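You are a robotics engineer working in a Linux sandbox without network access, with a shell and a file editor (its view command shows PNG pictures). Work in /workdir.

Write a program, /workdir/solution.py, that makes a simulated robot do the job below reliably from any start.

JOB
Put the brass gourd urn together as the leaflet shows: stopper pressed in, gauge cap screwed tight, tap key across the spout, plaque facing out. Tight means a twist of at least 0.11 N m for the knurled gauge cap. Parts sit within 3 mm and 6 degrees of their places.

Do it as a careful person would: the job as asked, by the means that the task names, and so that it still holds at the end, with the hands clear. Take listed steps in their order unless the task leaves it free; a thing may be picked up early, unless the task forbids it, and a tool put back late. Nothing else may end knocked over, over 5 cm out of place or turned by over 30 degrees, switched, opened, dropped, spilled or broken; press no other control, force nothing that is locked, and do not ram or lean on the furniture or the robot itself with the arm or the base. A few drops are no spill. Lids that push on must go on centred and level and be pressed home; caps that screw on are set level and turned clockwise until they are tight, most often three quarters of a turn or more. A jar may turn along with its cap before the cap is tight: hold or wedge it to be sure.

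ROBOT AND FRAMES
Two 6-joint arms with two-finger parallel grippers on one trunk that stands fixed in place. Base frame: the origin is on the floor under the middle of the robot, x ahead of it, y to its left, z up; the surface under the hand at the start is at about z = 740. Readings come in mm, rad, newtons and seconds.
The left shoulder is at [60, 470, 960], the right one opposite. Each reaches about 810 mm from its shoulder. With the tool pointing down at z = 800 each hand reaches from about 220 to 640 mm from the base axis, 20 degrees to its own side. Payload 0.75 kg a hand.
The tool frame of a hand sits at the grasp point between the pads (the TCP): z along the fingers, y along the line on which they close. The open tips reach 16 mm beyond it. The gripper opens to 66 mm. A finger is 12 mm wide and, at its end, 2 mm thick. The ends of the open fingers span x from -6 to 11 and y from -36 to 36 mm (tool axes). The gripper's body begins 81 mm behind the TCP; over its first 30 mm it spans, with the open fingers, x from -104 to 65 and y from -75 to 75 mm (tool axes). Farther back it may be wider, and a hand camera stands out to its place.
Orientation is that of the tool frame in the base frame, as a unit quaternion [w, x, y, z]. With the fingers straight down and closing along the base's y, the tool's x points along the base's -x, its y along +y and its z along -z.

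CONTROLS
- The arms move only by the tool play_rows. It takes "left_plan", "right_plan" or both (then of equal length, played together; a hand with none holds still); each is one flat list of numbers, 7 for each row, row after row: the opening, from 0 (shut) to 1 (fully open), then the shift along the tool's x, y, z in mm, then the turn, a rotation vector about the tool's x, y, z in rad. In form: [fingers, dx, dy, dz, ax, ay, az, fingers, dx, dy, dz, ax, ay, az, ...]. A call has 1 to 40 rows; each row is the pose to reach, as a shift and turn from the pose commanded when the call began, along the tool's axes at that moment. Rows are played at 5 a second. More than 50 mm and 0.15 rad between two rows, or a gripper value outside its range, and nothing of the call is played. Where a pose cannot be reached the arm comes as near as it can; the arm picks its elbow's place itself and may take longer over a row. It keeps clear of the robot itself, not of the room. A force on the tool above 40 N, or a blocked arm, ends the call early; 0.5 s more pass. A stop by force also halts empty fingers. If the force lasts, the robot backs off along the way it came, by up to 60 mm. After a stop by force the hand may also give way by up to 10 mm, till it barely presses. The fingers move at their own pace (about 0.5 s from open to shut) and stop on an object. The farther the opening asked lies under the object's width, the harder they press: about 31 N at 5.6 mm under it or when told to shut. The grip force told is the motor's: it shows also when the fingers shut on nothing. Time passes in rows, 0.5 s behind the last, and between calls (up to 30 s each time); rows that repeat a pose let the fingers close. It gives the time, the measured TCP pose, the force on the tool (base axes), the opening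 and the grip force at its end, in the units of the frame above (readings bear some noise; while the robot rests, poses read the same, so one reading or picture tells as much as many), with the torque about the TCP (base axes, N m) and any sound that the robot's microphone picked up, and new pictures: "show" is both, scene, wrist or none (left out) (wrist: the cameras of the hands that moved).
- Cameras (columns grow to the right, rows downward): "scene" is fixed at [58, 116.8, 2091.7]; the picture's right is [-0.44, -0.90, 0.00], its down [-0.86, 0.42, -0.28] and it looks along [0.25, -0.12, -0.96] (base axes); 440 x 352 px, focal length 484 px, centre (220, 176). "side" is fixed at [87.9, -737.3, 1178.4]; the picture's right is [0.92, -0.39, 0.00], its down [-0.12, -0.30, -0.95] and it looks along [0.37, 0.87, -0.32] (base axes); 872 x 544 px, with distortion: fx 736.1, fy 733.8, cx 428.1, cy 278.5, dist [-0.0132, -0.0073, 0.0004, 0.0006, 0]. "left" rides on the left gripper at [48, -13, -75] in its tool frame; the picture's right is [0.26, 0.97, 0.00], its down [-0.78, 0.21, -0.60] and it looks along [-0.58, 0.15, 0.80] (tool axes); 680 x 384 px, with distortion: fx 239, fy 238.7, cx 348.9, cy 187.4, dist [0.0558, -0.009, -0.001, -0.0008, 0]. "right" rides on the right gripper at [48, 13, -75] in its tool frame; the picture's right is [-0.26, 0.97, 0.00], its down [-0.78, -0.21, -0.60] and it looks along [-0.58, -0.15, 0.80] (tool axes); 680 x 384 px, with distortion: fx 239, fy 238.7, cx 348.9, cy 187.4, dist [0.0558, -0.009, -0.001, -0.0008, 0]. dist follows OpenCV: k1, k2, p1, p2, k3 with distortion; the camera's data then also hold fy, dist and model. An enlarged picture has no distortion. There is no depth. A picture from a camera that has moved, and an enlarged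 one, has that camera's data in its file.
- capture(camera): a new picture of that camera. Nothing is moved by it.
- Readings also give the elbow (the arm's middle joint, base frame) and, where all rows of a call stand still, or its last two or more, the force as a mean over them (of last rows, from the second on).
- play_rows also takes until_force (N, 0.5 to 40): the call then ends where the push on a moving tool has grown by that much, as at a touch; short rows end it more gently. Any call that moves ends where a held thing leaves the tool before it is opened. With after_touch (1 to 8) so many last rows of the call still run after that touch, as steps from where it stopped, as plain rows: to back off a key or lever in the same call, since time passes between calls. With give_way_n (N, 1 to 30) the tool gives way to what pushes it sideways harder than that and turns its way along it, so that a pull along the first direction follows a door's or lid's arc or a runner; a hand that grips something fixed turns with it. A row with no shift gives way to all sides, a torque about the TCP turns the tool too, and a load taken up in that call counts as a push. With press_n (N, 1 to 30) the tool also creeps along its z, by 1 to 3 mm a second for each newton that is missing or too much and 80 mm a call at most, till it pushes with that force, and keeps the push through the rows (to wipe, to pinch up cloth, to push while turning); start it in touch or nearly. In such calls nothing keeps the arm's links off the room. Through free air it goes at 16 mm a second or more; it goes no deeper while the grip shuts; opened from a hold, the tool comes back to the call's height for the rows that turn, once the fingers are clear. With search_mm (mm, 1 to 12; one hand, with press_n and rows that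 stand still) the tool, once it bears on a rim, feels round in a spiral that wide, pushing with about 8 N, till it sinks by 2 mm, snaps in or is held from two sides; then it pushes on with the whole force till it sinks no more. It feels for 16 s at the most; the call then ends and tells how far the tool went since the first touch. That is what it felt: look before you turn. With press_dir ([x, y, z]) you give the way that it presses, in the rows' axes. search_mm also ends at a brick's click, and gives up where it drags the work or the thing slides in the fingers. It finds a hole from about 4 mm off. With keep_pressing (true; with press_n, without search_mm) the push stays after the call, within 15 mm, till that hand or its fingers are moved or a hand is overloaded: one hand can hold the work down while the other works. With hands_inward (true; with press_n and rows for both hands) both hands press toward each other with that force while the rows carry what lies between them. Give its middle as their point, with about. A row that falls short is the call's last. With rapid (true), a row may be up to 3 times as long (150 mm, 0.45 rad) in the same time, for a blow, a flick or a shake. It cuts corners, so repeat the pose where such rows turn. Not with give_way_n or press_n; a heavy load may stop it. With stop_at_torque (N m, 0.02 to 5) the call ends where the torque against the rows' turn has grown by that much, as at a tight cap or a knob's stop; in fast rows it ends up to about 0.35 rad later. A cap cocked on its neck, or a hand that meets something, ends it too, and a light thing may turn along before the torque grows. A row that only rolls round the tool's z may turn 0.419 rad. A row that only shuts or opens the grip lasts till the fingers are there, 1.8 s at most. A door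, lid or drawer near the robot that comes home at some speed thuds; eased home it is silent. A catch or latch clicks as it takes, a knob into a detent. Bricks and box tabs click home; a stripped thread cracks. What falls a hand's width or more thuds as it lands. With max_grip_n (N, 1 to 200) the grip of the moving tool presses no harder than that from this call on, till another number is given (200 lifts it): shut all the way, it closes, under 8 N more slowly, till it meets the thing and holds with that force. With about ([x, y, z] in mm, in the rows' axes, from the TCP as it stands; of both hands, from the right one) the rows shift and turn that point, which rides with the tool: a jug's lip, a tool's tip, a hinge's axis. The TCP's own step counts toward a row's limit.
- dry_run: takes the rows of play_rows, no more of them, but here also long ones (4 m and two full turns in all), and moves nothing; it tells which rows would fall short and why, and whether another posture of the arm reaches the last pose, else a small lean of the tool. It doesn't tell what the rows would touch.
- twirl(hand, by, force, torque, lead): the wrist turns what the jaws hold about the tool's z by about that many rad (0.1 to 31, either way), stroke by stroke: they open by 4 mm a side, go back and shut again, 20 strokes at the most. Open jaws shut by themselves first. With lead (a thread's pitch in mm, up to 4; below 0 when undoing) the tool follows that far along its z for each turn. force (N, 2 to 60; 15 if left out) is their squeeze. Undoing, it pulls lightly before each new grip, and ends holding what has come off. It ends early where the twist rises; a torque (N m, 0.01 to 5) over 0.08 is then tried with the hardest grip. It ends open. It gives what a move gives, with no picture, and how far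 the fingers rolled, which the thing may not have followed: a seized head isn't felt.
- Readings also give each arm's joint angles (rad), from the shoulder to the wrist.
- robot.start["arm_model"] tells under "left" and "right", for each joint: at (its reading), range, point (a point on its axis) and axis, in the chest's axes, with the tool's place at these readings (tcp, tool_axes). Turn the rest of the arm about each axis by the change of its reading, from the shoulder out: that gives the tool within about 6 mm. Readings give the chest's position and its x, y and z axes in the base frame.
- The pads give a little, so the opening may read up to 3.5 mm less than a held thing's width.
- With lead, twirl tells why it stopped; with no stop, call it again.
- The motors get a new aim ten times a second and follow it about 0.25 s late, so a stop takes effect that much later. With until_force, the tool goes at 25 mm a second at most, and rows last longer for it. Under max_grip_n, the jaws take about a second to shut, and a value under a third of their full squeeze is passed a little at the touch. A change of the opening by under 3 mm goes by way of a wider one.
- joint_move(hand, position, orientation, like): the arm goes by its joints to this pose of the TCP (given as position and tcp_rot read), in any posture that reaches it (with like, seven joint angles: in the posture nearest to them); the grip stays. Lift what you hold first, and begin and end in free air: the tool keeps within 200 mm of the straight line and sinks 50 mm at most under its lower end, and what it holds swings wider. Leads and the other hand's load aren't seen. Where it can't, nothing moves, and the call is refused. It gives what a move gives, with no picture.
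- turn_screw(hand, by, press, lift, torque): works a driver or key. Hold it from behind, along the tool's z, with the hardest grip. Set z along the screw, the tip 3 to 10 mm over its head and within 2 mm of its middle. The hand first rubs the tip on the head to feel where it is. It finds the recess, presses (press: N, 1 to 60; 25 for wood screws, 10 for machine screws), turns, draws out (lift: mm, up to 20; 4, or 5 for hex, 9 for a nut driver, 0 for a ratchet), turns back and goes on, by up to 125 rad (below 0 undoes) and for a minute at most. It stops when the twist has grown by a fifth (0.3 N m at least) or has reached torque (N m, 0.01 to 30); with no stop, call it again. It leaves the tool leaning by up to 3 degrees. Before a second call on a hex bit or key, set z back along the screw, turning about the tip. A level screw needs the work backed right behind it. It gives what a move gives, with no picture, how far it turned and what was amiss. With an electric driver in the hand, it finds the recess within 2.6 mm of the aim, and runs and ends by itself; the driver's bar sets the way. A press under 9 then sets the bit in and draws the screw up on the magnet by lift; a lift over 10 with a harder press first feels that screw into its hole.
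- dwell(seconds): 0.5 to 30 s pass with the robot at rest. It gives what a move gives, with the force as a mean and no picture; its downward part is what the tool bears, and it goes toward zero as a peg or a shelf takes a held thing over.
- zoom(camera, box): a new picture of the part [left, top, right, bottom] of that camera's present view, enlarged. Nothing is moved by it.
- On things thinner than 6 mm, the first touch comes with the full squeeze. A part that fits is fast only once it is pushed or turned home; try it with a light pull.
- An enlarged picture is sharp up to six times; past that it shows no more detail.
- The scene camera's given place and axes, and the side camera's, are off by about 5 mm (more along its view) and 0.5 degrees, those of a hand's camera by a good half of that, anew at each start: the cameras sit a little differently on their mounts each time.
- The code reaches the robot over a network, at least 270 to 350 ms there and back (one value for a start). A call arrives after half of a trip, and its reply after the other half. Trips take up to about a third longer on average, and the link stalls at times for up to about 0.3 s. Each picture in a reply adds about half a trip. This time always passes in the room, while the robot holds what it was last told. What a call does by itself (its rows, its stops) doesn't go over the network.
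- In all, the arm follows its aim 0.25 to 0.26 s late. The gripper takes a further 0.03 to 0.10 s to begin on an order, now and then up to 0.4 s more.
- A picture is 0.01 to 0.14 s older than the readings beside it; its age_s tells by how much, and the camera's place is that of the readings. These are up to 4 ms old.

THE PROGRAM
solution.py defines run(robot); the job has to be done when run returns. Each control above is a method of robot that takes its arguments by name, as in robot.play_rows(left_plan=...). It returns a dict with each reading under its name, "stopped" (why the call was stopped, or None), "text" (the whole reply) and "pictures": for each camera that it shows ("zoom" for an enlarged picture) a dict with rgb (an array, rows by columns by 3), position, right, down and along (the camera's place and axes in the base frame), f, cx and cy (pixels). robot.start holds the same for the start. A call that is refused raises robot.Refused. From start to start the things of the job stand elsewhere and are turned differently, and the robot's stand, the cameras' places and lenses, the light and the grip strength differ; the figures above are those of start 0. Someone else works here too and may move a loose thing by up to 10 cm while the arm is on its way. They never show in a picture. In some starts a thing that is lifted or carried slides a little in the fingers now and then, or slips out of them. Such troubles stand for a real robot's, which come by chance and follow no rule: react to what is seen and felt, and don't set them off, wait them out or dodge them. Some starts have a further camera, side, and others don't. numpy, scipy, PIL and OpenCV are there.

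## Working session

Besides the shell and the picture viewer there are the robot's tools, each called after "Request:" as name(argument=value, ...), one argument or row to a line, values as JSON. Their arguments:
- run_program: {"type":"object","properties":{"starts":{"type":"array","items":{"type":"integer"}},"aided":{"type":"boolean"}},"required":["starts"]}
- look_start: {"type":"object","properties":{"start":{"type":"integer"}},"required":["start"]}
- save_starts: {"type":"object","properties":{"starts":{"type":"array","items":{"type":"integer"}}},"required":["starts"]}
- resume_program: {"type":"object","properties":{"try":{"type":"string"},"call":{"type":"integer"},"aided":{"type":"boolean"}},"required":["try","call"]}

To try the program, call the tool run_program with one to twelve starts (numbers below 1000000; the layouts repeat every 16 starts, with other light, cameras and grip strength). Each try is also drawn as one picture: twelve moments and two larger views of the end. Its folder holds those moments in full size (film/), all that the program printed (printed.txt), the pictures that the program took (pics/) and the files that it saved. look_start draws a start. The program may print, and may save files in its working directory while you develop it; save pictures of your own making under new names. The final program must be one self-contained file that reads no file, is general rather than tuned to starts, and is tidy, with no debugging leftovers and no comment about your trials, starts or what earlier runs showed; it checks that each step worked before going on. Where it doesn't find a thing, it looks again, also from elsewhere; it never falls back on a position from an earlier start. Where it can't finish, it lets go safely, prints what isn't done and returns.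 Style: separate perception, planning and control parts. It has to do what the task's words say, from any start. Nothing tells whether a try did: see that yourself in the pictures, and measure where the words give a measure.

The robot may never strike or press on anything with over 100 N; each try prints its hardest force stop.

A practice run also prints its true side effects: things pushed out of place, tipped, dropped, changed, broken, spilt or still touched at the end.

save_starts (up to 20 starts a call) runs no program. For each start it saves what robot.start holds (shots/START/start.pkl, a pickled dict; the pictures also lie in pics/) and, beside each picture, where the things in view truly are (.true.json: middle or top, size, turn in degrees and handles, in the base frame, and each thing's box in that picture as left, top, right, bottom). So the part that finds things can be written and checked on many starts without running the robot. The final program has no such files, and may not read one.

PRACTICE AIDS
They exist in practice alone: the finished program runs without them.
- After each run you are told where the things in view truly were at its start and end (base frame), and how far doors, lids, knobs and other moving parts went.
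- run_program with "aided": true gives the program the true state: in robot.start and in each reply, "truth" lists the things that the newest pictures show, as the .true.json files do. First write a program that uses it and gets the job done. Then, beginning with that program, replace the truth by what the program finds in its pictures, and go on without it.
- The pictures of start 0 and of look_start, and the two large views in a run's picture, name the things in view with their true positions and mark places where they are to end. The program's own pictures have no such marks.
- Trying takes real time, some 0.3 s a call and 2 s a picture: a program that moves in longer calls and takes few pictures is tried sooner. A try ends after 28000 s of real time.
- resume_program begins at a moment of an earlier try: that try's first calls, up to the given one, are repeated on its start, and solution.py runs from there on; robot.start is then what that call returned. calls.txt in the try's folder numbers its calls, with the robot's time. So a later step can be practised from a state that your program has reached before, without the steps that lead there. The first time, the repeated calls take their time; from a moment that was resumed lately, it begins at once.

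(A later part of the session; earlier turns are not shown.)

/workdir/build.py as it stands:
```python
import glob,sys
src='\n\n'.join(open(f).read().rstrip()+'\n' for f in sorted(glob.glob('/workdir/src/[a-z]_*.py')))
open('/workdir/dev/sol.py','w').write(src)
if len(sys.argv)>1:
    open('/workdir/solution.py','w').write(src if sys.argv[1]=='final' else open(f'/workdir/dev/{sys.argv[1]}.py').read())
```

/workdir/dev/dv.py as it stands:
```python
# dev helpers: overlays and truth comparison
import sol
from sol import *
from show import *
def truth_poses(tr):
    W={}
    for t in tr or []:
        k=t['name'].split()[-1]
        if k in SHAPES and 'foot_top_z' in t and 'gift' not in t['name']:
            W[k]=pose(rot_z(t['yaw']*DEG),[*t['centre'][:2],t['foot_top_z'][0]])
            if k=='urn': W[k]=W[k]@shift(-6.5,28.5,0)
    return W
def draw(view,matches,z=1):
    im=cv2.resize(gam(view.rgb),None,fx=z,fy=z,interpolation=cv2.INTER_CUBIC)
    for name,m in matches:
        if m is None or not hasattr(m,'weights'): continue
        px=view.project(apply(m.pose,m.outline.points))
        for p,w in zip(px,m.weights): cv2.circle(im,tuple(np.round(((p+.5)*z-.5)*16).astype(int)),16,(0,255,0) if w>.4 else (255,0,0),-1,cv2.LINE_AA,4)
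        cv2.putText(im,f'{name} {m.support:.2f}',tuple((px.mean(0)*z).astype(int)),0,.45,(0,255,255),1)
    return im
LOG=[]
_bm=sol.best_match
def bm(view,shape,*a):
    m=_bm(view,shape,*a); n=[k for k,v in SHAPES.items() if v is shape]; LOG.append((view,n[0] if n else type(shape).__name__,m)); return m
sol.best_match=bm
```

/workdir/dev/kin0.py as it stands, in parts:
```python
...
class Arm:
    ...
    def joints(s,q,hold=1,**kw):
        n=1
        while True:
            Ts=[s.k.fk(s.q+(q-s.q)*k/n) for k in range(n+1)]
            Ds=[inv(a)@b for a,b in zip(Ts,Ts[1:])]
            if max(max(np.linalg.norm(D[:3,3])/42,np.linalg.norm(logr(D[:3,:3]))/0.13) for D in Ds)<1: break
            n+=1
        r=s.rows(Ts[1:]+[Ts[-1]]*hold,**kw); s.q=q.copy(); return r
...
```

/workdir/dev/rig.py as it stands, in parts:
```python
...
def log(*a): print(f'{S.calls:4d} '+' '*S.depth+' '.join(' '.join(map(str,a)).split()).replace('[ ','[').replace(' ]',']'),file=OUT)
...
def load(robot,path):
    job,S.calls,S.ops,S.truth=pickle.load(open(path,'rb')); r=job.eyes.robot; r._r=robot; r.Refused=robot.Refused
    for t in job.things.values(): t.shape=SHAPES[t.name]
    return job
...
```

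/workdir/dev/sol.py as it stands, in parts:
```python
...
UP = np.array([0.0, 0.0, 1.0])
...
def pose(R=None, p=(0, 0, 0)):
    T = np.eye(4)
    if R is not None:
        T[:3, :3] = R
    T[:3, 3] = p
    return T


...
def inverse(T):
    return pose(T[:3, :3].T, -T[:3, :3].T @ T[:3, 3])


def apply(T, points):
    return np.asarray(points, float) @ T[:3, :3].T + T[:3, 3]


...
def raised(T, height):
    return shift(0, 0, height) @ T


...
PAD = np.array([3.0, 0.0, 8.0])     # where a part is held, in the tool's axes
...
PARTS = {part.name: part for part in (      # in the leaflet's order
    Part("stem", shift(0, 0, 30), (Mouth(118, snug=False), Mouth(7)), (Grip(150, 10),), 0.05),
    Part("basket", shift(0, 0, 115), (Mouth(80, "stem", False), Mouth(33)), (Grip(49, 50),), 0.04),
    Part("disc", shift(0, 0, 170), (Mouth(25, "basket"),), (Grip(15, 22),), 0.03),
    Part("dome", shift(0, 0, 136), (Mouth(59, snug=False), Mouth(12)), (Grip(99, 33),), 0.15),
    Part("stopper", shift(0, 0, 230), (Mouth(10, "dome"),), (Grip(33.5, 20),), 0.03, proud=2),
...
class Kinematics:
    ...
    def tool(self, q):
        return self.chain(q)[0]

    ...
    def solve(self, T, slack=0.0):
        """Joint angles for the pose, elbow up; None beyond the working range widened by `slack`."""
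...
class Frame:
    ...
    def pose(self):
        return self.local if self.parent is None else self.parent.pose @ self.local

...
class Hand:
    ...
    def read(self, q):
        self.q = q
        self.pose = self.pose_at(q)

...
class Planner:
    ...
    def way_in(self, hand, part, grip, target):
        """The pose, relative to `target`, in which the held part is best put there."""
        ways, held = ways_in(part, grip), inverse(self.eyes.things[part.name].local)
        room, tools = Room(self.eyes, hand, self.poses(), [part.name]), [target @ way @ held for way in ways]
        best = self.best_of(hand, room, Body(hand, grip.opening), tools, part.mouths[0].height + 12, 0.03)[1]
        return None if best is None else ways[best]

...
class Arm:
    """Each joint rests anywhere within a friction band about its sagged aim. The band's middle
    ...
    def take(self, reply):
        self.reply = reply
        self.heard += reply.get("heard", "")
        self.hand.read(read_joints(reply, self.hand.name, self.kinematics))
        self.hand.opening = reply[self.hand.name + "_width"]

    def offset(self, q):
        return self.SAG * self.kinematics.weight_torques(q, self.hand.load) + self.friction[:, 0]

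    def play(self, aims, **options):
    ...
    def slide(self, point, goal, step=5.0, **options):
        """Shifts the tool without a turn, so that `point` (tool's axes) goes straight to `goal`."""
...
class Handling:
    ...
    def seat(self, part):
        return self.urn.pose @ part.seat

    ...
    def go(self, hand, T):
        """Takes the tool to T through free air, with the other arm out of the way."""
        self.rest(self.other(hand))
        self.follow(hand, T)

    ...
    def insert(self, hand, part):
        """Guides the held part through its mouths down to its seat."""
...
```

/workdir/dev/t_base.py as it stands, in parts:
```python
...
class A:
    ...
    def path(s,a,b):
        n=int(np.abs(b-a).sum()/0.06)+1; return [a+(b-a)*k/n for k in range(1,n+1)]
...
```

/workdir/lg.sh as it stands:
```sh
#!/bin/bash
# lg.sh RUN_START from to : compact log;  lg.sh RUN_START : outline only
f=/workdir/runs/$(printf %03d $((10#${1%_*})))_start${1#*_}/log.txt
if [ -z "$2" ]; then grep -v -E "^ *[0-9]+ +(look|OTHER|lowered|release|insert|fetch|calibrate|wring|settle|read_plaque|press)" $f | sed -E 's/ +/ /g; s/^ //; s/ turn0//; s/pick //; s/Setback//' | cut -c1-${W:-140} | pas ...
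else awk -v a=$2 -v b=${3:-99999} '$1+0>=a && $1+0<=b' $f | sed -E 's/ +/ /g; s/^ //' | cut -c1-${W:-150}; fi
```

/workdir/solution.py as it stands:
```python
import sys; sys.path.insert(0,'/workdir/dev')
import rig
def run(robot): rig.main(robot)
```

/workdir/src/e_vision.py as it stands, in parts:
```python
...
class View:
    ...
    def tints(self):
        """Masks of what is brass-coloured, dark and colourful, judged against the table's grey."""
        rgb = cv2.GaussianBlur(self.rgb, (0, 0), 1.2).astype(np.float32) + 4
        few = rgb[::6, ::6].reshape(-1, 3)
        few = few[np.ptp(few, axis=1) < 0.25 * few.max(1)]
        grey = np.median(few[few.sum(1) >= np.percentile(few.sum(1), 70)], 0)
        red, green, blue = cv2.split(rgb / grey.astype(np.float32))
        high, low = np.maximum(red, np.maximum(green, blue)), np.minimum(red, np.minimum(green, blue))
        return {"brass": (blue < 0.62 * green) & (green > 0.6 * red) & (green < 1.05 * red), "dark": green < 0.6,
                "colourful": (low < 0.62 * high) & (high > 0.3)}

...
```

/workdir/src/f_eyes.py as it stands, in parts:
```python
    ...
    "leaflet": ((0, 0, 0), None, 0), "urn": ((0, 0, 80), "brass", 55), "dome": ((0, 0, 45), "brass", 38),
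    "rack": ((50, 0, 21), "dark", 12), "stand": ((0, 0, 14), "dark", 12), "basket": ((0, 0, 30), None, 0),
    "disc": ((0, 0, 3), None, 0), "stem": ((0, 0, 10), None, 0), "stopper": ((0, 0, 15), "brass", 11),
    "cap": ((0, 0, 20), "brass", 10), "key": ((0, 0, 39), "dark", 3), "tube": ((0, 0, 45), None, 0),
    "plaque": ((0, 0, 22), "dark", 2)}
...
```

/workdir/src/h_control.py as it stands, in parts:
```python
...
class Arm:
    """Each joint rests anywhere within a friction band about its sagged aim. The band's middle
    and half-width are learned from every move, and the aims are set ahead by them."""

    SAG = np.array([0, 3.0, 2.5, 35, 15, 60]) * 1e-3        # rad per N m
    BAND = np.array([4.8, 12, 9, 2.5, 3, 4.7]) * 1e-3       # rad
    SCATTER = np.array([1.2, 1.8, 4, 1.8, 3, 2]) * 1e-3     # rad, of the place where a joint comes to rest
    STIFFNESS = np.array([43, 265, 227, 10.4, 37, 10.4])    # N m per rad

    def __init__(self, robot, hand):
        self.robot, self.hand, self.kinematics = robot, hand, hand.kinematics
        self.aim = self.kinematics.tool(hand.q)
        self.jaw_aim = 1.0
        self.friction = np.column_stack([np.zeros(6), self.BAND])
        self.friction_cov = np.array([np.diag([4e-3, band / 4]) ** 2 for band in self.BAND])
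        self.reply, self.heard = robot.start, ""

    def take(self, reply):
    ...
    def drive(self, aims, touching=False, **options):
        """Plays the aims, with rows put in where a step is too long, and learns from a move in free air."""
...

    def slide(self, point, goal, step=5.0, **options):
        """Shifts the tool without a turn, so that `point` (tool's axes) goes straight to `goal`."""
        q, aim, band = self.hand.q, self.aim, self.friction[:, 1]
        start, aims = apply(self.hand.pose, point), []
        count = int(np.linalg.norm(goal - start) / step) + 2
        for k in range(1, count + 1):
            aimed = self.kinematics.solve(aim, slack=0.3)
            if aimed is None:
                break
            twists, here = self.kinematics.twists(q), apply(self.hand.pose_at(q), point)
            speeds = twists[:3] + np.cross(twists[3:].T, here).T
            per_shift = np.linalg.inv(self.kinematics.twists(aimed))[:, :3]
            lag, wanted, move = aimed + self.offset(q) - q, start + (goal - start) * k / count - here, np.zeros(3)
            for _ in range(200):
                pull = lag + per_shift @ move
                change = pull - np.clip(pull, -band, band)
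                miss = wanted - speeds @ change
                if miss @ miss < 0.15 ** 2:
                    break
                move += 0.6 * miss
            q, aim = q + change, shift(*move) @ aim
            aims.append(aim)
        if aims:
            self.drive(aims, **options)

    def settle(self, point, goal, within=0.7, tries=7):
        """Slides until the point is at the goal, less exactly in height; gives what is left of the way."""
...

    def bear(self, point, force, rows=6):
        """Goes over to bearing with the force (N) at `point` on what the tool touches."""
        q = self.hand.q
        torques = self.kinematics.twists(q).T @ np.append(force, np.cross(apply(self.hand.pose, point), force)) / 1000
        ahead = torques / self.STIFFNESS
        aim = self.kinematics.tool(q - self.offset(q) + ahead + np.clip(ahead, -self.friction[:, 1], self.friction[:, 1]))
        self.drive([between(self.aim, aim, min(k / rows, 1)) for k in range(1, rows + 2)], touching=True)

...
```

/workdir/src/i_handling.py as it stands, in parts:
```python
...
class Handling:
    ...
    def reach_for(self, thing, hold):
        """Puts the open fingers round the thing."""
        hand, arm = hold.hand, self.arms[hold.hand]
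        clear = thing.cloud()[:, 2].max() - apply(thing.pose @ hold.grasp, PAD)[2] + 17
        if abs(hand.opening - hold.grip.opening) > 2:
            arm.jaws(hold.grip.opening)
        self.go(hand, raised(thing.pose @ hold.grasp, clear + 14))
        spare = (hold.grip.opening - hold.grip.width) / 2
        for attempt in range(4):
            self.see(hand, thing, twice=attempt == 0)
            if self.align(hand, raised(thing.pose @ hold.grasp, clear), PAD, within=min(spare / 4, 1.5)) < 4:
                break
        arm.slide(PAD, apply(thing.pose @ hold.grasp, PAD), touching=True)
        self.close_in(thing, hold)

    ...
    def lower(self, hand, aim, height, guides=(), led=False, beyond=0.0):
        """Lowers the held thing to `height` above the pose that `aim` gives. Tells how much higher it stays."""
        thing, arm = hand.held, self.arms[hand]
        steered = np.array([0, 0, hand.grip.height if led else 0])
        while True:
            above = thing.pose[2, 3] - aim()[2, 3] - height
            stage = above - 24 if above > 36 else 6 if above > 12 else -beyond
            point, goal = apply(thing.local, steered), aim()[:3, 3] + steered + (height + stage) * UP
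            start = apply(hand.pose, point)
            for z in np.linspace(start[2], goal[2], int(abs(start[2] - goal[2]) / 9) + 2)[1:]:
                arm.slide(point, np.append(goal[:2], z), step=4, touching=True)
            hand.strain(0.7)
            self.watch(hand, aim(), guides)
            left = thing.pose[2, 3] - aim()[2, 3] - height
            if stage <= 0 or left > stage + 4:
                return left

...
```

View /workdir/start0/pics/000_side.png

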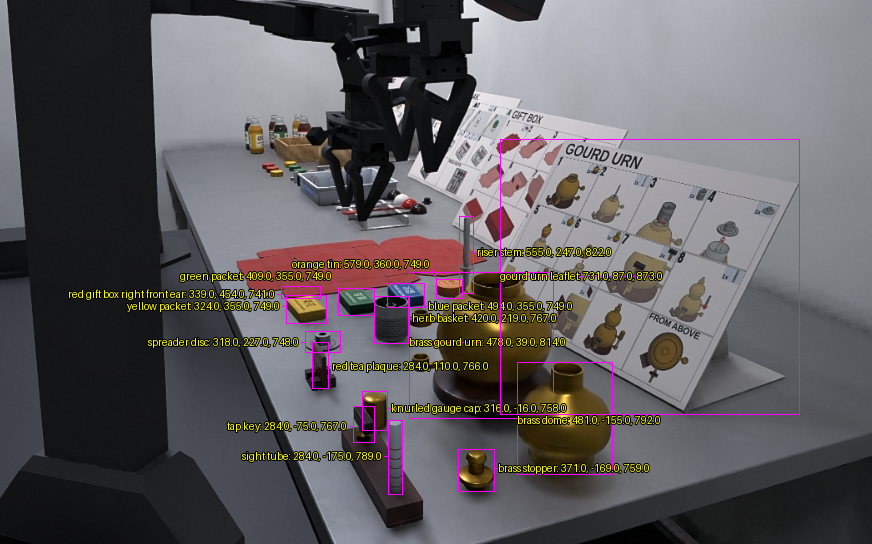

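```bash
cd /workdir && ./lg.sh 33_7; echo; ./lg.sh 33_7 195 262; ls runs/033_start7 | grep -v -E '^(p|v)[0-9]+' | tr '\n' ' '
```

```text
4 survey|30 urn_turn 0|30 stem left q0.71 tilt53|138 basket left q0.85 tilt45|194 disc right q0.83 tilt45|199 plaque turned round|301 !! ('the disc does not go in')|301 regain|303 STOPPED stopped in row 6 (right hand): the held thing left the tool; the commanded pose is now the measured one|303 !! Stopped('stopped in row 6 (right hand): the held thing left the tool; the commanded pose is now the measured one')|303 regain|305 survey|321 find disc True [637.7 318.8 740.] 0.92 0.79 0.85 0.84 0.63|321 above leaflet.87 urn.68 dome.83 rack.78 stand.89 basket.44 stem.42 stopper.70 cap.92 key.79 tube.85 plaque.84 disc.63|321 disc left q0.67 tilt38|336 !! ('the disc is not where it should be')|336 regain|337 survey|353 above leaflet.86 urn.68 dome.83 rack.78 stand.89 basket.44 disc.63! stem.40 stopper.70 cap.92 key.80 tube.84 plaque.85|353 disc left q0.69 tilt45|357 !! ('the disc is not where it should be')|357 regain|357 survey|373 above leaflet.86 urn.68 dome.83 rack.79 stand.88 basket.44 disc.63 stem.39 stopper.70 cap.92 key.80 tube.85 plaque.85|373 disc left q0.65 tilt45|383 !! ('the disc is not where it should be')|383 dev stop|383 end sim 520.6 real 405 setbacks 5 left ['disc', 'dome', 'stopper', 'key', 'tube', 'cap', 'plaque']

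199 plaque turned round
199 look urn.63 plaque.75 stand.51 disc.71 dH2.8
200 OTHER urn.69 plaque.77 stand.63 disc.69 dH1.5
203 look urn.68 stand.63 disc.69 dH0.2
205 look urn.68 stand.68 disc.73 dH0.1
209 look urn.60 plaque.75 stand.59 disc.78 dH1.1 in[0 0 1] t45/-0
210 OTHER urn.69 plaque.76 stand.62 disc.72 stopper.85 dH0.4 in[0 0 1] t45/-0
210 insert right disc
212 look stem.58 basket.91 disc.91! dH3.5 seat[-0.1 4.5 37.6][0 0] in[7 0 6] t46/-0 e[-1.5 1.1 0.1]
213 OTHER urn.67 stem.70 dome.78 basket.70 disc.77 dH0.8 seat[-0.5 5.3 37.2][0 0] in[7 0 7] t46/-0 e[-0.5 1.4 -0.3]
216 look basket.92 disc.91 dH0.5 seat[1.9 1. 31.1][0 1] in[7 0 7] t46/-0 e[-0. 1.5 -0.4]
217 OTHER urn.66 stem.58 dome.77 basket.69 disc.76 dH0.3 seat[1.9 1. 31.3][0 1] in[7 0 7] t46/-0 e[0. 1.5 -0.2]
224 look urn.81 basket.87 disc.89 dH0.6 seat[1.5 2.5 22.8][1 0] in[7 0 7] t46/-0 e[-0.6 1.7 0.3]
224 lowered 2.8
227 look urn.84 basket.78 disc.89 dH0.7 seat[0.6 2.6 15.8][2 0] in[7 0 7] t46/-0 e[0.5 0.4 -0.7]
227 lowered 15.8
229 look stem.86 basket.94! disc.90 dH1.3 seat[-0.3 3.8 38.4][1 0] in[7 0 6] t46/-0 e[-1. 2.3 -1.1]
230 OTHER urn.66 stem.81 dome.78 basket.71 disc.77 dH0.1 seat[-0.3 3.7 39.4][1 1] in[7 0 6] t46/-0 e[-1. 2.3 -0.1]
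233 look basket.93 disc.90 dH0.1 seat[-0.7 -1. 29.9][0 1] in[7 0 6] t46/-0 e[-0.7 2.3 0.4]
234 OTHER urn.64 dome.77 basket.71 disc.76 dH0.0 seat[-0.7 -0.9 30.1][0 1] in[7 0 6] t46/-0 e[-0.6 2.3 0.6]
238 look urn.84 basket.84 disc.88 dH0.3 seat[0.4 1. 19.9][1 0] in[7 0 6] t46/-0 e[0.1 0.9 0.4]
238 lowered -0.1
241 look urn.81 stem- basket.73 disc.89 dH0.5 seat[0.9 -0.2 10.][1 0] in[7 0 6] t46/-0 e[-0.1 1.6 0.5]
244 look urn.80 stem- basket.73 disc.90 dH0.7 seat[-0.4 0.4 8.1][1 0] in[7 0 6] t46/-0 e[0.5 0.7 -0.4]
244 lowered 8.1
246 look urn- basket.91 disc.91 dH0.4 seat[0.2 -0.3 32.4][0 1] in[7 0 6] t46/-0 e[-0. 1.4 -0.1]
247 OTHER urn.65 stem.85 dome.78 basket.70 disc.77 dH0.1 seat[0.2 -0.2 32.8][0 1] in[7 0 6] t46/-0 e[-0.8 1.4 0.3]
251 look basket.91 disc.90 dH0.2 seat[-0.9 -1.1 30.8][1 0] in[7 0 6] t46/-0 e[-0.9 1.5 0.3]
252 OTHER urn.63 dome.75 basket.69 disc.76 dH0.0 seat[-1. -1. 30.7][1 0] in[7 0 6] t46/-0 e[-0.8 1.6 0.2]
256 look urn.84 basket.89 disc.90 dH0.3 seat[0.3 -2.4 23.1][1 -1] in[7 0 6] t46/-0 e[-0.4 1.4 -0.4]
256 lowered 3.1
258 look basket.93 disc.91 dH0.3 seat[1.6 -2.9 29.5][0 0] in[7 0 6] t46/-0 e[0.1 1.3 -0.]
259 OTHER urn.63 dome.75 basket.68 disc.78 dH0.0 seat[1.6 -2.8 30.][0 0] in[7 0 6] t46/-0 e[-0.7 1.3 -0.5]
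calls.txt film film.png log.txt ops.pkl pics printed.txt solution.py state_0.pkl state_138.pkl state_154.pkl state_18.pkl state_194.pkl state_210.pkl state_30.pkl state_301.pkl state_303.pkl state_321.pkl state_336.pkl state_353.pkl state_357.pkl state_373.pkl state_383.pkl state_4.pkl state_46.pkl 
```

```bash
cd /workdir && sed -n 222,246p runs/033_start7/calls.txt | cut -c1-260; cat dev/fr2.py; cat dev/replay.py
```

```text
222 325.6 s play_rows
223 327.1 s play_rows
224 327.5 s zoom
225 329.4 s play_rows
226 331.5 s play_rows
227 331.9 s zoom
228 334.0 s play_rows
229 334.3 s zoom
230 335.1 s zoom
231 337.2 s play_rows
232 338.5 s play_rows
233 338.9 s zoom
234 339.5 s zoom
235 341.2 s play_rows
236 342.6 s play_rows
237 344.1 s play_rows
238 344.5 s zoom
239 346.3 s play_rows
240 348.2 s play_rows
241 348.5 s zoom
242 350.4 s play_rows
243 352.6 s play_rows
244 353.0 s zoom
245 355.2 s play_rows
246 355.6 s zoom
import sys; sys.path.insert(0,'/workdir/dev')
from sol import *
import pickle,glob
np.set_printoptions(suppress=True,precision=2,linewidth=220,sign=' ',floatmode='fixed')
D=[]
for f in sys.argv[1:]:
    R=[]
    for m in pickle.load(open(f,'rb')):
        K=Kinematics(m['sh']); A=[K.solve(a,.4) for a in [m['a0']]+m['aims'][-8:]]
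        if any(a is None for a in A): continue
        T,_,_=K.chain(m['q1']); tw=K.twists(m['q1']); p=T[:3,3]-40*UP; J=tw[:3]+np.cross(tw[3:].T,p).T
        J=rot_z(-m['q1'][0])@J
        R.append(dict(m,A=np.array(A),tau=K.weight_torques(m['q1'],m['load']),J=J))
    D.append(R)
def evaluate(BAND,noise,bsig,drift,drift0,touch=False,hi=0.1,SAG=Arm.SAG,show=False):
    E=[]
    for R in D:
        st={h:(np.column_stack([np.zeros(6),BAND]),np.array([np.diag([4e-3,bsig*b])**2 for b in BAND])) for h in('left','right')}
        for m in R:
            F,C=st[m['hand']]; off=SAG*m['tau']+F[:,0]; q=m['q0'].copy()
            if 'settle' in m['who'] and len(m['aims'])<8:
                for a in m['A'][1:]:
                    pull=a+off-q; q=q+pull-np.clip(pull,-F[:,1],F[:,1])
                E.append(m['J']@(m['q1']-q))
            if 'jaws' in m['who'] or 'bear' in m['who']: continue
            if not touch and ('lower' in m['who'] or ('reach_for' in m['who'] and m['who'][-3]=='reach_for' and 'slide' in m['who'])): continue
            lag,moved=m['q1']-m['A'][-1]-off,m['q1']-m['q0']
            C[:,0,0]+=(drift0+drift*min(np.abs(moved).max()/.2,1))**2
            for j in range(6):
                dr=abs(lag[j])>F[j,1]
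                if dr or .002<abs(moved[j])<hi:
                    way=-np.sign(lag[j]) if dr else np.sign(moved[j]); row=np.array([1,-way]); g=C[j]@row/(row@C[j]@row+noise[j]**2)
                    F[j]+=g*(lag[j]+way*F[j,1]); C[j]-=np.outer(g,row@C[j])
        if show: print({h:(st[h][0].T*1e3).round(1).tolist() for h in st})
    E=np.array(E); return len(E),np.sqrt((E**2).mean(0)),np.median(np.abs(E),0)
if __name__=='__main__':
    B=Arm.BAND; n=np.full(6,1.5e-3); n2=np.array([1.2,1.8,4,1.8,3,2])*1e-3; B2=np.array([4.8,12,9,2.5,3,4.7])*1e-3
    print(*evaluate(B,n,.3,4e-3,5e-4,show=True))
    for b,nn in((B,n2),(B2,n2)):
        for dr in(1e-3,2e-3,4e-3):
            for d0 in (2e-4,5e-4): print(dr,d0,*evaluate(b,nn,.25,dr,d0))
    print(*evaluate(B2,n2,.25,2e-3,2e-4,touch=True))
    print(*evaluate(B2,n2,.25,2e-3,2e-4,hi=9))
# python dev/replay.py RUN_START [from to] : replays the estimator; log to stdout, overlays to /tmp/ov
import sys; sys.path.insert(0,'/workdir/dev')
import rig
from rig import *
class Fake:
    def __init__(s,start,pics): s.start,s.pics,s.k=start,pics,0
    def next(s,**k):
        _,S.calls,key,f,meta,truth=s.pics[s.k]; s.k+=1; S.fresh=truth; S.truth.update(truth)
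        return {'pictures':{key:dict(meta,rgb=cv2.imread(f))}}
    zoom=capture=next
def folder(name): r,s=name.split('_'); return f'/workdir/runs/{int(r):03d}_start{s}'
def replay(name,first=0,last=1e9,each=None,cache=True):
    start,ops=pickle.load(open(folder(name)+'/ops.pkl','rb')); S.record=False; S.truth={}; S.calls=0
    pics=[o for o in ops if o[0]=='pic']; fake=Fake(start,pics); E=Eyes(fake); view=None; index={p[1]:k for k,p in enumerate(pics)}
    def dec(x):
        return E.things[x[1]] if x[0]=='T' else E.hands[x[1]] if x[0]=='H' else view if x[0]=='V' else [E.things[n] for n in x[1]] if x[0]=='L' else x[1]
    shown=S.overlays; out=rig.OUT
    for o in ops:
        if o[1]>last: break
        S.overlays=shown if o[1]>=first else False; rig.OUT=out if o[1]>=first else open('/dev/null','w')
        if o[0]=='take': h=E.hands[o[2]]; h.read(o[3]); h.opening=o[4]
        elif o[0]=='op':
            _,S.calls,n,who,a,k=o; a=[dec(x) for x in a]; k={m:dec(x) for m,x in k.items()}
            if n in('look','from_above'): fake.k=index[S.calls+1]
            if n=='look' and a[0].held or n=='look' and not any(h.held for h in E.hands.values()) and np.linalg.norm((a[0].pose-rest_pose(a[0]))[:3,3])>40: S.active=a[0]
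            if n=='find': a_=E.things[a[1]]; a_.known=False
            r=getattr(dec(who) if who else E,n)(*a,**k)
            if n=='from_above': view=r
            if each: each(E,n,a,r)
    rig.OUT=out; S.overlays=shown
    return E
if __name__=='__main__':
    os.makedirs('/tmp/ov',exist_ok=True); S.overlays='/tmp/ov'
    replay(sys.argv[1],*map(int,sys.argv[2:]))
```

```bash
cd /workdir && cat > dev/t_vert.py <<'F'
import sys; sys.path.insert(0,'/workdir/dev')
import rig
from rig import *
def run(robot):
    job=load(robot,'/workdir/runs/033_start7/state_210.pkl')
    hand=job.eyes.hands['right']; arm=job.arms[hand]; part=PARTS['disc']; thing=hand.held
    way=job.planner.way_in(hand,part,hand.grip,job.seat(part))
    job.go(hand,raised(job.seat(part)@way,80)@inverse(thing.local))
    K=hand.kinematics
    def show(tag):
        a=K.solve(arm.aim,.3); log(tag,'aim z',f'{arm.aim[2,3]:.1f}','z',f'{K.tool(hand.q)[2,3]:.1f}','q',np.round(1e3*(hand.q-q0)).astype(int),'lag',np.round(1e3*(hand.q-a)).astype(int),'F',np.round(arm.reply['right_ft_force']))
    q0=hand.q.copy(); show('start'); log('friction',np.round(1e3*arm.friction.T,1),'offset',1e3*arm.offset(q0))
    for dz,n in [(-3,1)]*8+[(3,1)]*8+[(-6,2)]*4+[(6,2)]*4:
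        arm.play([raised(arm.aim,dz*(k+1)/n) for k in range(n)]); show(f'step{dz}')
    arm.take(arm.robot.dwell(seconds=2)); show('dwell')
    for dz in (-9,-9,-9,9,9,9,-4,-4,4,4):
        z=hand.pose[2,3]; arm.slide(PAD,apply(hand.pose,PAD)+dz*UP,step=4); show(f'slide{dz} got {hand.pose[2,3]-z:.1f}')
F
python build.py t_vert
```

```text
(no output)
```

Request:
resume_program(
  try="033_start7",
  call=210,
  aided=true,
)

```text
start 7: the program ran to its end; ended at 360 s after 36 calls; force stops 0; side effects: ur spreader is still touched; picture: runs/034_start7/film.png
truly, at the start (base frame, mm): brass gourd urn middle [526.0, -9.0, 814.0], turned -96.0 degrees; riser stem middle [573.0, 168.0, 822.0], turned -2.0 degrees; herb basket middle [462.0, 191.0, 767.0], turned -115.0 degrees; spreader disc middle [324.0, -17.0, 748.0], turned 169.0 degrees; brass dome middle [603.0, -209.0, 792.0], turned 119.0 degrees; tap key middle [334.0, -125.0, 767.0], turned -90.0 degrees; sight tube middle [334.0, -225.0, 789.0], turned 90.0 degrees; red tea plaque middle [334.0, 60.0, 766.0], turned -90.0 degrees; brass stopper middle [424.0, -182.0, 759.0], turned 65.0 degrees; knurled gauge cap middle [405.0, -242.0, 758.0], turned -121.0 degrees; yellow packet middle [374.0, 305.0, 749.0], turned -86.0 degrees; green packet middle [459.0, 305.0, 749.0], turned -90.0 degrees; blue packet middle [544.0, 305.0, 749.0], turned -94.0 degrees; red gift box right front ear middle [389.0, 404.0, 741.0], turned to -0.0 degrees (shut 90.0, open 0.0); red gift box right side middle [484.0, 404.0, 741.0], turned to 0.0 degrees (shut 90.0, open 0.0); orange tin middle [629.0, 310.0, 749.0], turned -90.0 degrees
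truly, at the end (base frame, mm): brass gourd urn middle [526.0, -9.0, 814.0], turned -96.0 degrees; riser stem middle [556.0, -7.0, 852.0], turned -31.0 degrees; herb basket middle [557.0, -8.0, 882.0], turned -161.0 degrees; spreader disc middle [557.0, -10.0, 1013.0], turned -179.0 degrees; brass dome middle [603.0, -209.0, 792.0], turned 119.0 degrees; tap key middle [334.0, -125.0, 767.0], turned -90.0 degrees; sight tube middle [334.0, -225.0, 789.0], turned 90.0 degrees; red tea plaque middle [334.0, 60.0, 766.0], turned -90.0 degrees; brass stopper middle [424.0, -182.0, 759.0], turned 65.0 degrees; knurled gauge cap middle [405.0, -242.0, 758.0], turned -121.0 degrees; red gift box right front ear middle [389.0, 404.0, 741.0], turned to -0.0 degrees (shut 90.0, open 0.0); red gift box inner wall middle [335.0, 530.0, 741.0], turned to -0.0 degrees (shut 90.0, open 0.0); gourd urn leaflet middle [802.0, -7.0, 873.0], turned -94.0 degrees; red gift box wall top middle [362.0, 530.0, 741.0], turned to -0.0 degrees (shut 90.0, open 0.0); yellow packet middle [374.0, 305.0, 749.0], turned -86.0 degrees; red gift box front wall middle [390.0, 530.0, 741.0], turned to -0.0 degrees (shut 90.0, open 0.0)
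truly, parts that move: red gift box right front ear turns from 90 (shut) to 0 (open) degrees: -0 at the start, -0 to -0 on the way, -0 at the end; red gift box right side turns from 90 (shut) to 0 (open) degrees: 0 at the start, 0 to 0 on the way, 0 at the end; red gift box inner wall turns from 90 (shut) to 0 (open) degrees: -0 at the start, -0 to -0 on the way, -0 at the end; red gift box wall top turns from 90 (shut) to 0 (open) degrees: -0 at the start, -0 to -0 on the way, -0 at the end; red gift box front wall turns from 90 (shut) to 0 (open) degrees: -0 at the start, -0 to -0 on the way, -0 at the end; red gift box right back ear turns from 90 (shut) to 0 (open) degrees: 0 at the start, 0 to 0 on the way, 0 at the end
```

```bash
cd /workdir && cat runs/034_start7/log.txt | cut -c1-170
```

```text
 211 start aim z 1041.4 z 1021.4 q [0 0 0 0 0 0] lag [3 36 -16 2 16 -4] F [5. 6. 2.]
 211 friction [[-0.6 12.5 -4.9 0.9 3.6 -6.3] [5. 7.2 9.2 3.8 3. 7.]] offset [-0.6 38.3 4.2 7.5 9.1 -6.5]
 212 step-3 aim z 1038.4 z 1016.0 q [0 0 17 -2 -11 4] lag [3 37 -12 4 15 -6] F [6. 7. 1.]
 213 step-3 aim z 1035.4 z 1008.1 q [0 -1 42 -6 -29 13] lag [3 38 1 4 7 -3] F [8. 9. 1.]
 214 step-3 aim z 1032.4 z 1002.5 q [0 -2 59 -11 -39 20] lag [3 38 7 3 7 -2] F [9. 11. 1.]
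 215 step-3 aim z 1029.4 z 1002.8 q [-1 -2 62 -14 -46 23] lag [3 38 -1 4 10 -5] F [7. 9. 2.]
 216 step-3 aim z 1026.4 z 999.3 q [0 -3 74 -20 -55 30] lag [3 38 0 2 10 -4] F [8. 9. 1.]
 217 step-3 aim z 1023.4 z 997.1 q [0 -4 85 -25 -66 39] lag [3 37 0 0 9 0] F [7. 8. 1.]
 218 step-3 aim z 1020.4 z 994.2 q [-1 -4 93 -28 -72 44] lag [2 38 -2 1 12 -1] F [8. 8. 0.]
 219 step-3 aim z 1017.4 z 990.5 q [-1 -5 108 -32 -85 51] lag [2 37 2 1 8 0] F [8. 9. 1.]
 220 step3 aim z 1020.4 z 989.7 q [-1 -5 107 -32 -78 51] lag [2 37 12 -3 6 6] F [2. 3. -2.]
 221 step3 aim z 1023.4 z 989.7 q [-1 -6 106 -27 -71 46] lag [3 36 21 -2 4 7] F [-1. -1. -3.]
 222 step3 aim z 1026.4 z 994.8 q [-1 -5 90 -21 -60 37] lag [3 36 16 0 5 3] F [-2. -2. -2.]
 223 step3 aim z 1029.4 z 998.0 q [-1 -6 80 -18 -50 30] lag [2 35 17 0 6 2] F [-1. -2. -3.]
 224 step3 aim z 1032.4 z 1003.9 q [-1 -6 62 -13 -38 23] lag [2 34 10 1 8 1] F [-2. -1. -2.]
 225 step3 aim z 1035.4 z 1005.8 q [-1 -6 55 -9 -31 20] lag [2 33 15 1 5 4] F [-3. -3. -4.]
 226 step3 aim z 1038.4 z 1009.1 q [-1 -6 45 -6 -23 14] lag [2 32 17 0 3 4] F [-3. -3. -3.]
 227 step3 aim z 1041.4 z 1014.0 q [-1 -6 29 -2 -10 7] lag [2 31 13 1 6 3] F [-3. -5. -3.]
 228 step-6 aim z 1035.4 z 1015.5 q [-1 -6 29 -4 -20 7] lag [2 33 -11 6 17 -9] F [5. 6. 3.]
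 229 step-6 aim z 1029.4 z 1004.5 q [-2 -7 66 -14 -46 25] lag [2 33 2 3 9 -3] F [6. 7. 1.]
 230 step-6 aim z 1023.4 z 1001.7 q [-2 -7 78 -21 -62 33] lag [2 34 -7 4 12 -6] F [6. 6. 2.]
 231 step-6 aim z 1017.4 z 993.2 q [-1 -9 106 -30 -81 49] lag [2 33 0 3 12 -2] F [8. 7. 1.]
 232 step6 aim z 1023.4 z 991.7 q [-1 -9 107 -27 -72 46] lag [2 33 21 -2 3 7] F [-1. -0. -3.]
 233 step6 aim z 1029.4 z 997.4 q [-1 -8 87 -20 -53 33] lag [2 32 23 -2 3 5] F [-2. -3. -4.]
 234 step6 aim z 1035.4 z 1006.8 q [-1 -8 57 -13 -31 23] lag [2 31 17 -3 5 7] F [-3. -4. -4.]
 235 step6 aim z 1041.4 z 1011.8 q [-1 -8 40 -6 -12 13] lag [2 28 24 -3 4 9] F [-3. -3. -4.]
 236 dwell aim z 1041.4 z 1013.0 q [-2 -9 38 -4 -13 13] lag [1 27 22 -2 3 9] F [-2. -2. -3.]
 237 slide-9 got -7.5 aim z 1034.7 z 1005.4 q [-3 -13 71 -7 -42 14] lag [5 42 -2 4 11 -4] F [8. 10. 1.]
 238 slide-9 got -7.1 aim z 1022.3 z 998.4 q [-2 -25 119 -34 -77 53] lag [-6 26 13 1 4 -1] F [6. 6. 2.]
 239 slide-9 got -7.4 aim z 1014.3 z 991.0 q [-4 -26 146 -35 -107 56] lag [6 33 -1 3 10 -2] F [6. 7. 1.]
 240 slide9 got 12.2 aim z 1031.1 z 1003.2 q [-4 -25 100 -14 -59 27] lag [5 27 22 0 3 5] F [-3. -2. -2.]
 241 slide9 got 10.9 aim z 1039.5 z 1014.2 q [-1 -25 64 -14 -25 25] lag [-4 25 19 -1 4 4] F [-4. -4. -3.]
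 242 slide9 got 11.6 aim z 1050.9 z 1025.8 q [-3 -24 25 8 6 -8] lag [6 27 14 -1 6 5] F [-5. -5. -3.]
 243 slide-4 got -2.7 aim z 1048.8 z 1023.1 q [-4 -25 36 7 -4 -8] lag [6 37 -2 3 11 -2] F [8. 9. 1.]
 244 slide-4 got -0.5 aim z 1045.4 z 1022.6 q [-4 -25 39 5 -10 -5] lag [6 37 -9 4 15 -5] F [5. 6. 2.]
 245 slide4 got 7.7 aim z 1052.8 z 1030.4 q [-3 -25 11 3 20 -5] lag [-5 17 24 -1 3 2] F [-5. -6. -4.]
 246 slide4 got 7.7 aim z 1061.0 z 1038.1 q [-8 -24 -15 22 37 -31] lag [4 24 14 1 4 3] F [-5. -5. -3.]
```

```bash
cd /workdir && python - <<'F'
import pickle,sys
sys.path.insert(0,'dev')
from sol import *
np.set_printoptions(suppress=True,precision=1)
start,ops=pickle.load(open('runs/033_start7/ops.pkl','rb'))
K=Kinematics((60,-470,960))
for o in ops:
    if o[0]=='take' and 298<=o[1]<=305: print(o[1],o[2],K.tool(o[3])[:3,3],o[4])
F
```

```text
298 right [550.3  -5.9 957.4] 19.2
299 right [550.1  -5.8 953.6] 19.2
301 right [549.4  -5.3 973.1] 19.2
302 right [549.5  -5.3 973.9] 19.2
303 right [550.   -5.1 995.1] 0.0
304 right [550.   -5.1 994.9] 0.0
305 right [549.6  -5.8 994.2] 38.1
```

```bash
cd /workdir && python - <<'F'
import re
def sub(f,a,b):
    s=open(f).read(); assert s.count(a)==1,(f,a,s.count(a)); open(f,'w').write(s.replace(a,b))
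h='src/h_control.py'
sub(h,'''    def slide(self, point, goal, step=5.0, **options):
        """Shifts the tool without a turn, so that `point` (tool's axes) goes straight to `goal`."""
        q, aim, band = self.hand.q, self.aim, self.friction[:, 1]
        start, aims = apply(self.hand.pose, point), []
''','''    def slide(self, point, goal, step=5.0, touching=False):
        """Shifts the tool without a turn, so that `point` (tool's axes) goes straight to `goal`.
        If it may be touching something, the push that it already has is kept."""
        q, aim, band = self.hand.q, self.aim, self.friction[:, 1]
        start, aims, push = apply(self.hand.pose, point), [], np.zeros(6)
''')
sub(h,'''            for _ in range(200):
                pull = lag + per_shift @ move
''','''            if touching and k == 1:
                push = lag - np.clip(lag, -band, band)
            for _ in range(200):
                pull = lag - push + per_shift @ move
''')
sub(h,'''            self.drive(aims, **options)

    def settle''','''            self.drive(aims, touching)

    def sink(self, point, goal):
        """Slides down in short steps, until the point is at the goal or the tool is borne up."""
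        for _ in range(int((apply(self.hand.pose, point) - goal)[2] / 9) + 4):
            height = (apply(self.hand.pose, point) - goal)[2]
            if height < 1.2 or self.borne(point) > self.TOUCH:
                break
            self.slide(point, goal + (height - height / np.ceil(height / 9)) * UP, step=4, touching=True)

    def settle''')
sub(h,'''    def bear(self, point, force, rows=6):
        """Goes over to bearing with the force (N) at `point` on what the tool touches."""
        q = self.hand.q
        torques = self.kinematics.twists(q).T @ np.append(force, np.cross(apply(self.hand.pose, point), force)) / 1000
        ahead = torques / self.STIFFNESS
''','''    def torques(self, point, force, moment=0.0):
        """What a force (N) at `point` and a moment (N m) come to at the joints."""
        place = apply(self.kinematics.tool(self.hand.q), point) / 1000
        twists = self.kinematics.twists(self.hand.q)
        return twists[:3].T @ force / 1000 + twists[3:].T @ (np.cross(place, force) + moment)

    def borne(self, point):
        """The upward force at `point`, taken mainly from the joints that have little friction."""
        felt = self.torques(np.zeros(3), *(np.array(self.reply[self.hand.name + key]) for key in ("_ft_force", "_moment")))
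        levers = self.torques(point, UP)
        weights = levers / ((self.BAND * self.STIFFNESS) ** 2 + 0.1 ** 2)
        return weights @ felt / (weights @ levers) + 9.81 * self.hand.load

    def bear(self, point, force, rows=6):
        """Goes over to bearing with the force (N) at `point` on what the tool touches."""
        q, ahead = self.hand.q, self.torques(point, force) / self.STIFFNESS
''')
sub(h,'''    STIFFNESS = np.array([43, 265, 227, 10.4, 37, 10.4])    # N m per rad
''','''    STIFFNESS = np.array([43, 265, 227, 10.4, 37, 10.4])    # N m per rad
    TOUCH = 5.0                                             # N
''')
i='src/i_handling.py'
sub(i,'''            point, goal = apply(thing.local, steered), aim()[:3, 3] + steered + (height + stage) * UP
            start = apply(hand.pose, point)
            for z in np.linspace(start[2], goal[2], int(abs(start[2] - goal[2]) / 9) + 2)[1:]:
                arm.slide(point, np.append(goal[:2], z), step=4, touching=True)
''','''            arm.sink(apply(thing.local, steered), aim()[:3, 3] + steered + (height + stage) * UP)
''')
sub(i,'''        arm.slide(PAD, apply(thing.pose @ hold.grasp, PAD), touching=True)
        self.close_in''','''        arm.slide(PAD, apply(thing.pose @ hold.grasp, PAD) + 1.5 * UP, touching=True)
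        self.close_in''')
e='src/f_eyes.py'
sub(e,'''"basket": ((0, 0, 30), None, 0),
    "disc": ((0, 0, 3), None, 0), "stem": ((0, 0, 10), None, 0), "stopper": ((0, 0, 15), "brass", 11),
    "cap": ((0, 0, 20), "brass", 10), "key": ((0, 0, 39), "dark", 3), "tube": ((0, 0, 45), None, 0),''',
'''"basket": ((0, 0, 30), "plain", 22),
    "disc": ((0, 0, 3), "plain", 22), "stem": ((0, 0, 10), "plain", 21), "stopper": ((0, 0, 15), "brass", 11),
    "cap": ((0, 0, 20), "brass", 10), "key": ((0, 0, 39), "dark", 3), "tube": ((0, 0, 45), None, 0),''')
sub(e,'''        return {"brass": (blue < 0.62 * green) & (green > 0.6 * red) & (green < 1.05 * red), "dark": green < 0.6,
''' if 0 else 'XXXX','') if 0 else None
v='src/e_vision.py'
sub(v,'''        return {"brass": (blue < 0.62 * green) & (green > 0.6 * red) & (green < 1.05 * red), "dark": green < 0.6,
                "colourful": (low < 0.62 * high) & (high > 0.3)}''','''        colourful = (low < 0.62 * high) & (high > 0.3)
        return {"brass": (blue < 0.62 * green) & (green > 0.6 * red) & (green < 1.05 * red), "dark": green < 0.6,
                "colourful": colourful, "plain": ~colourful}''')
F
python - <<'F'
import cv2
i=cv2.imread('/workdir/runs/033_start7/v0321.jpg'); print(i.shape)
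cv2.imwrite('/tmp/m.png',cv2.resize(i,None,fx=.6,fy=.6,interpolation=cv2.INTER_AREA))
F
```

```text
(1408, 1760, 3)
```

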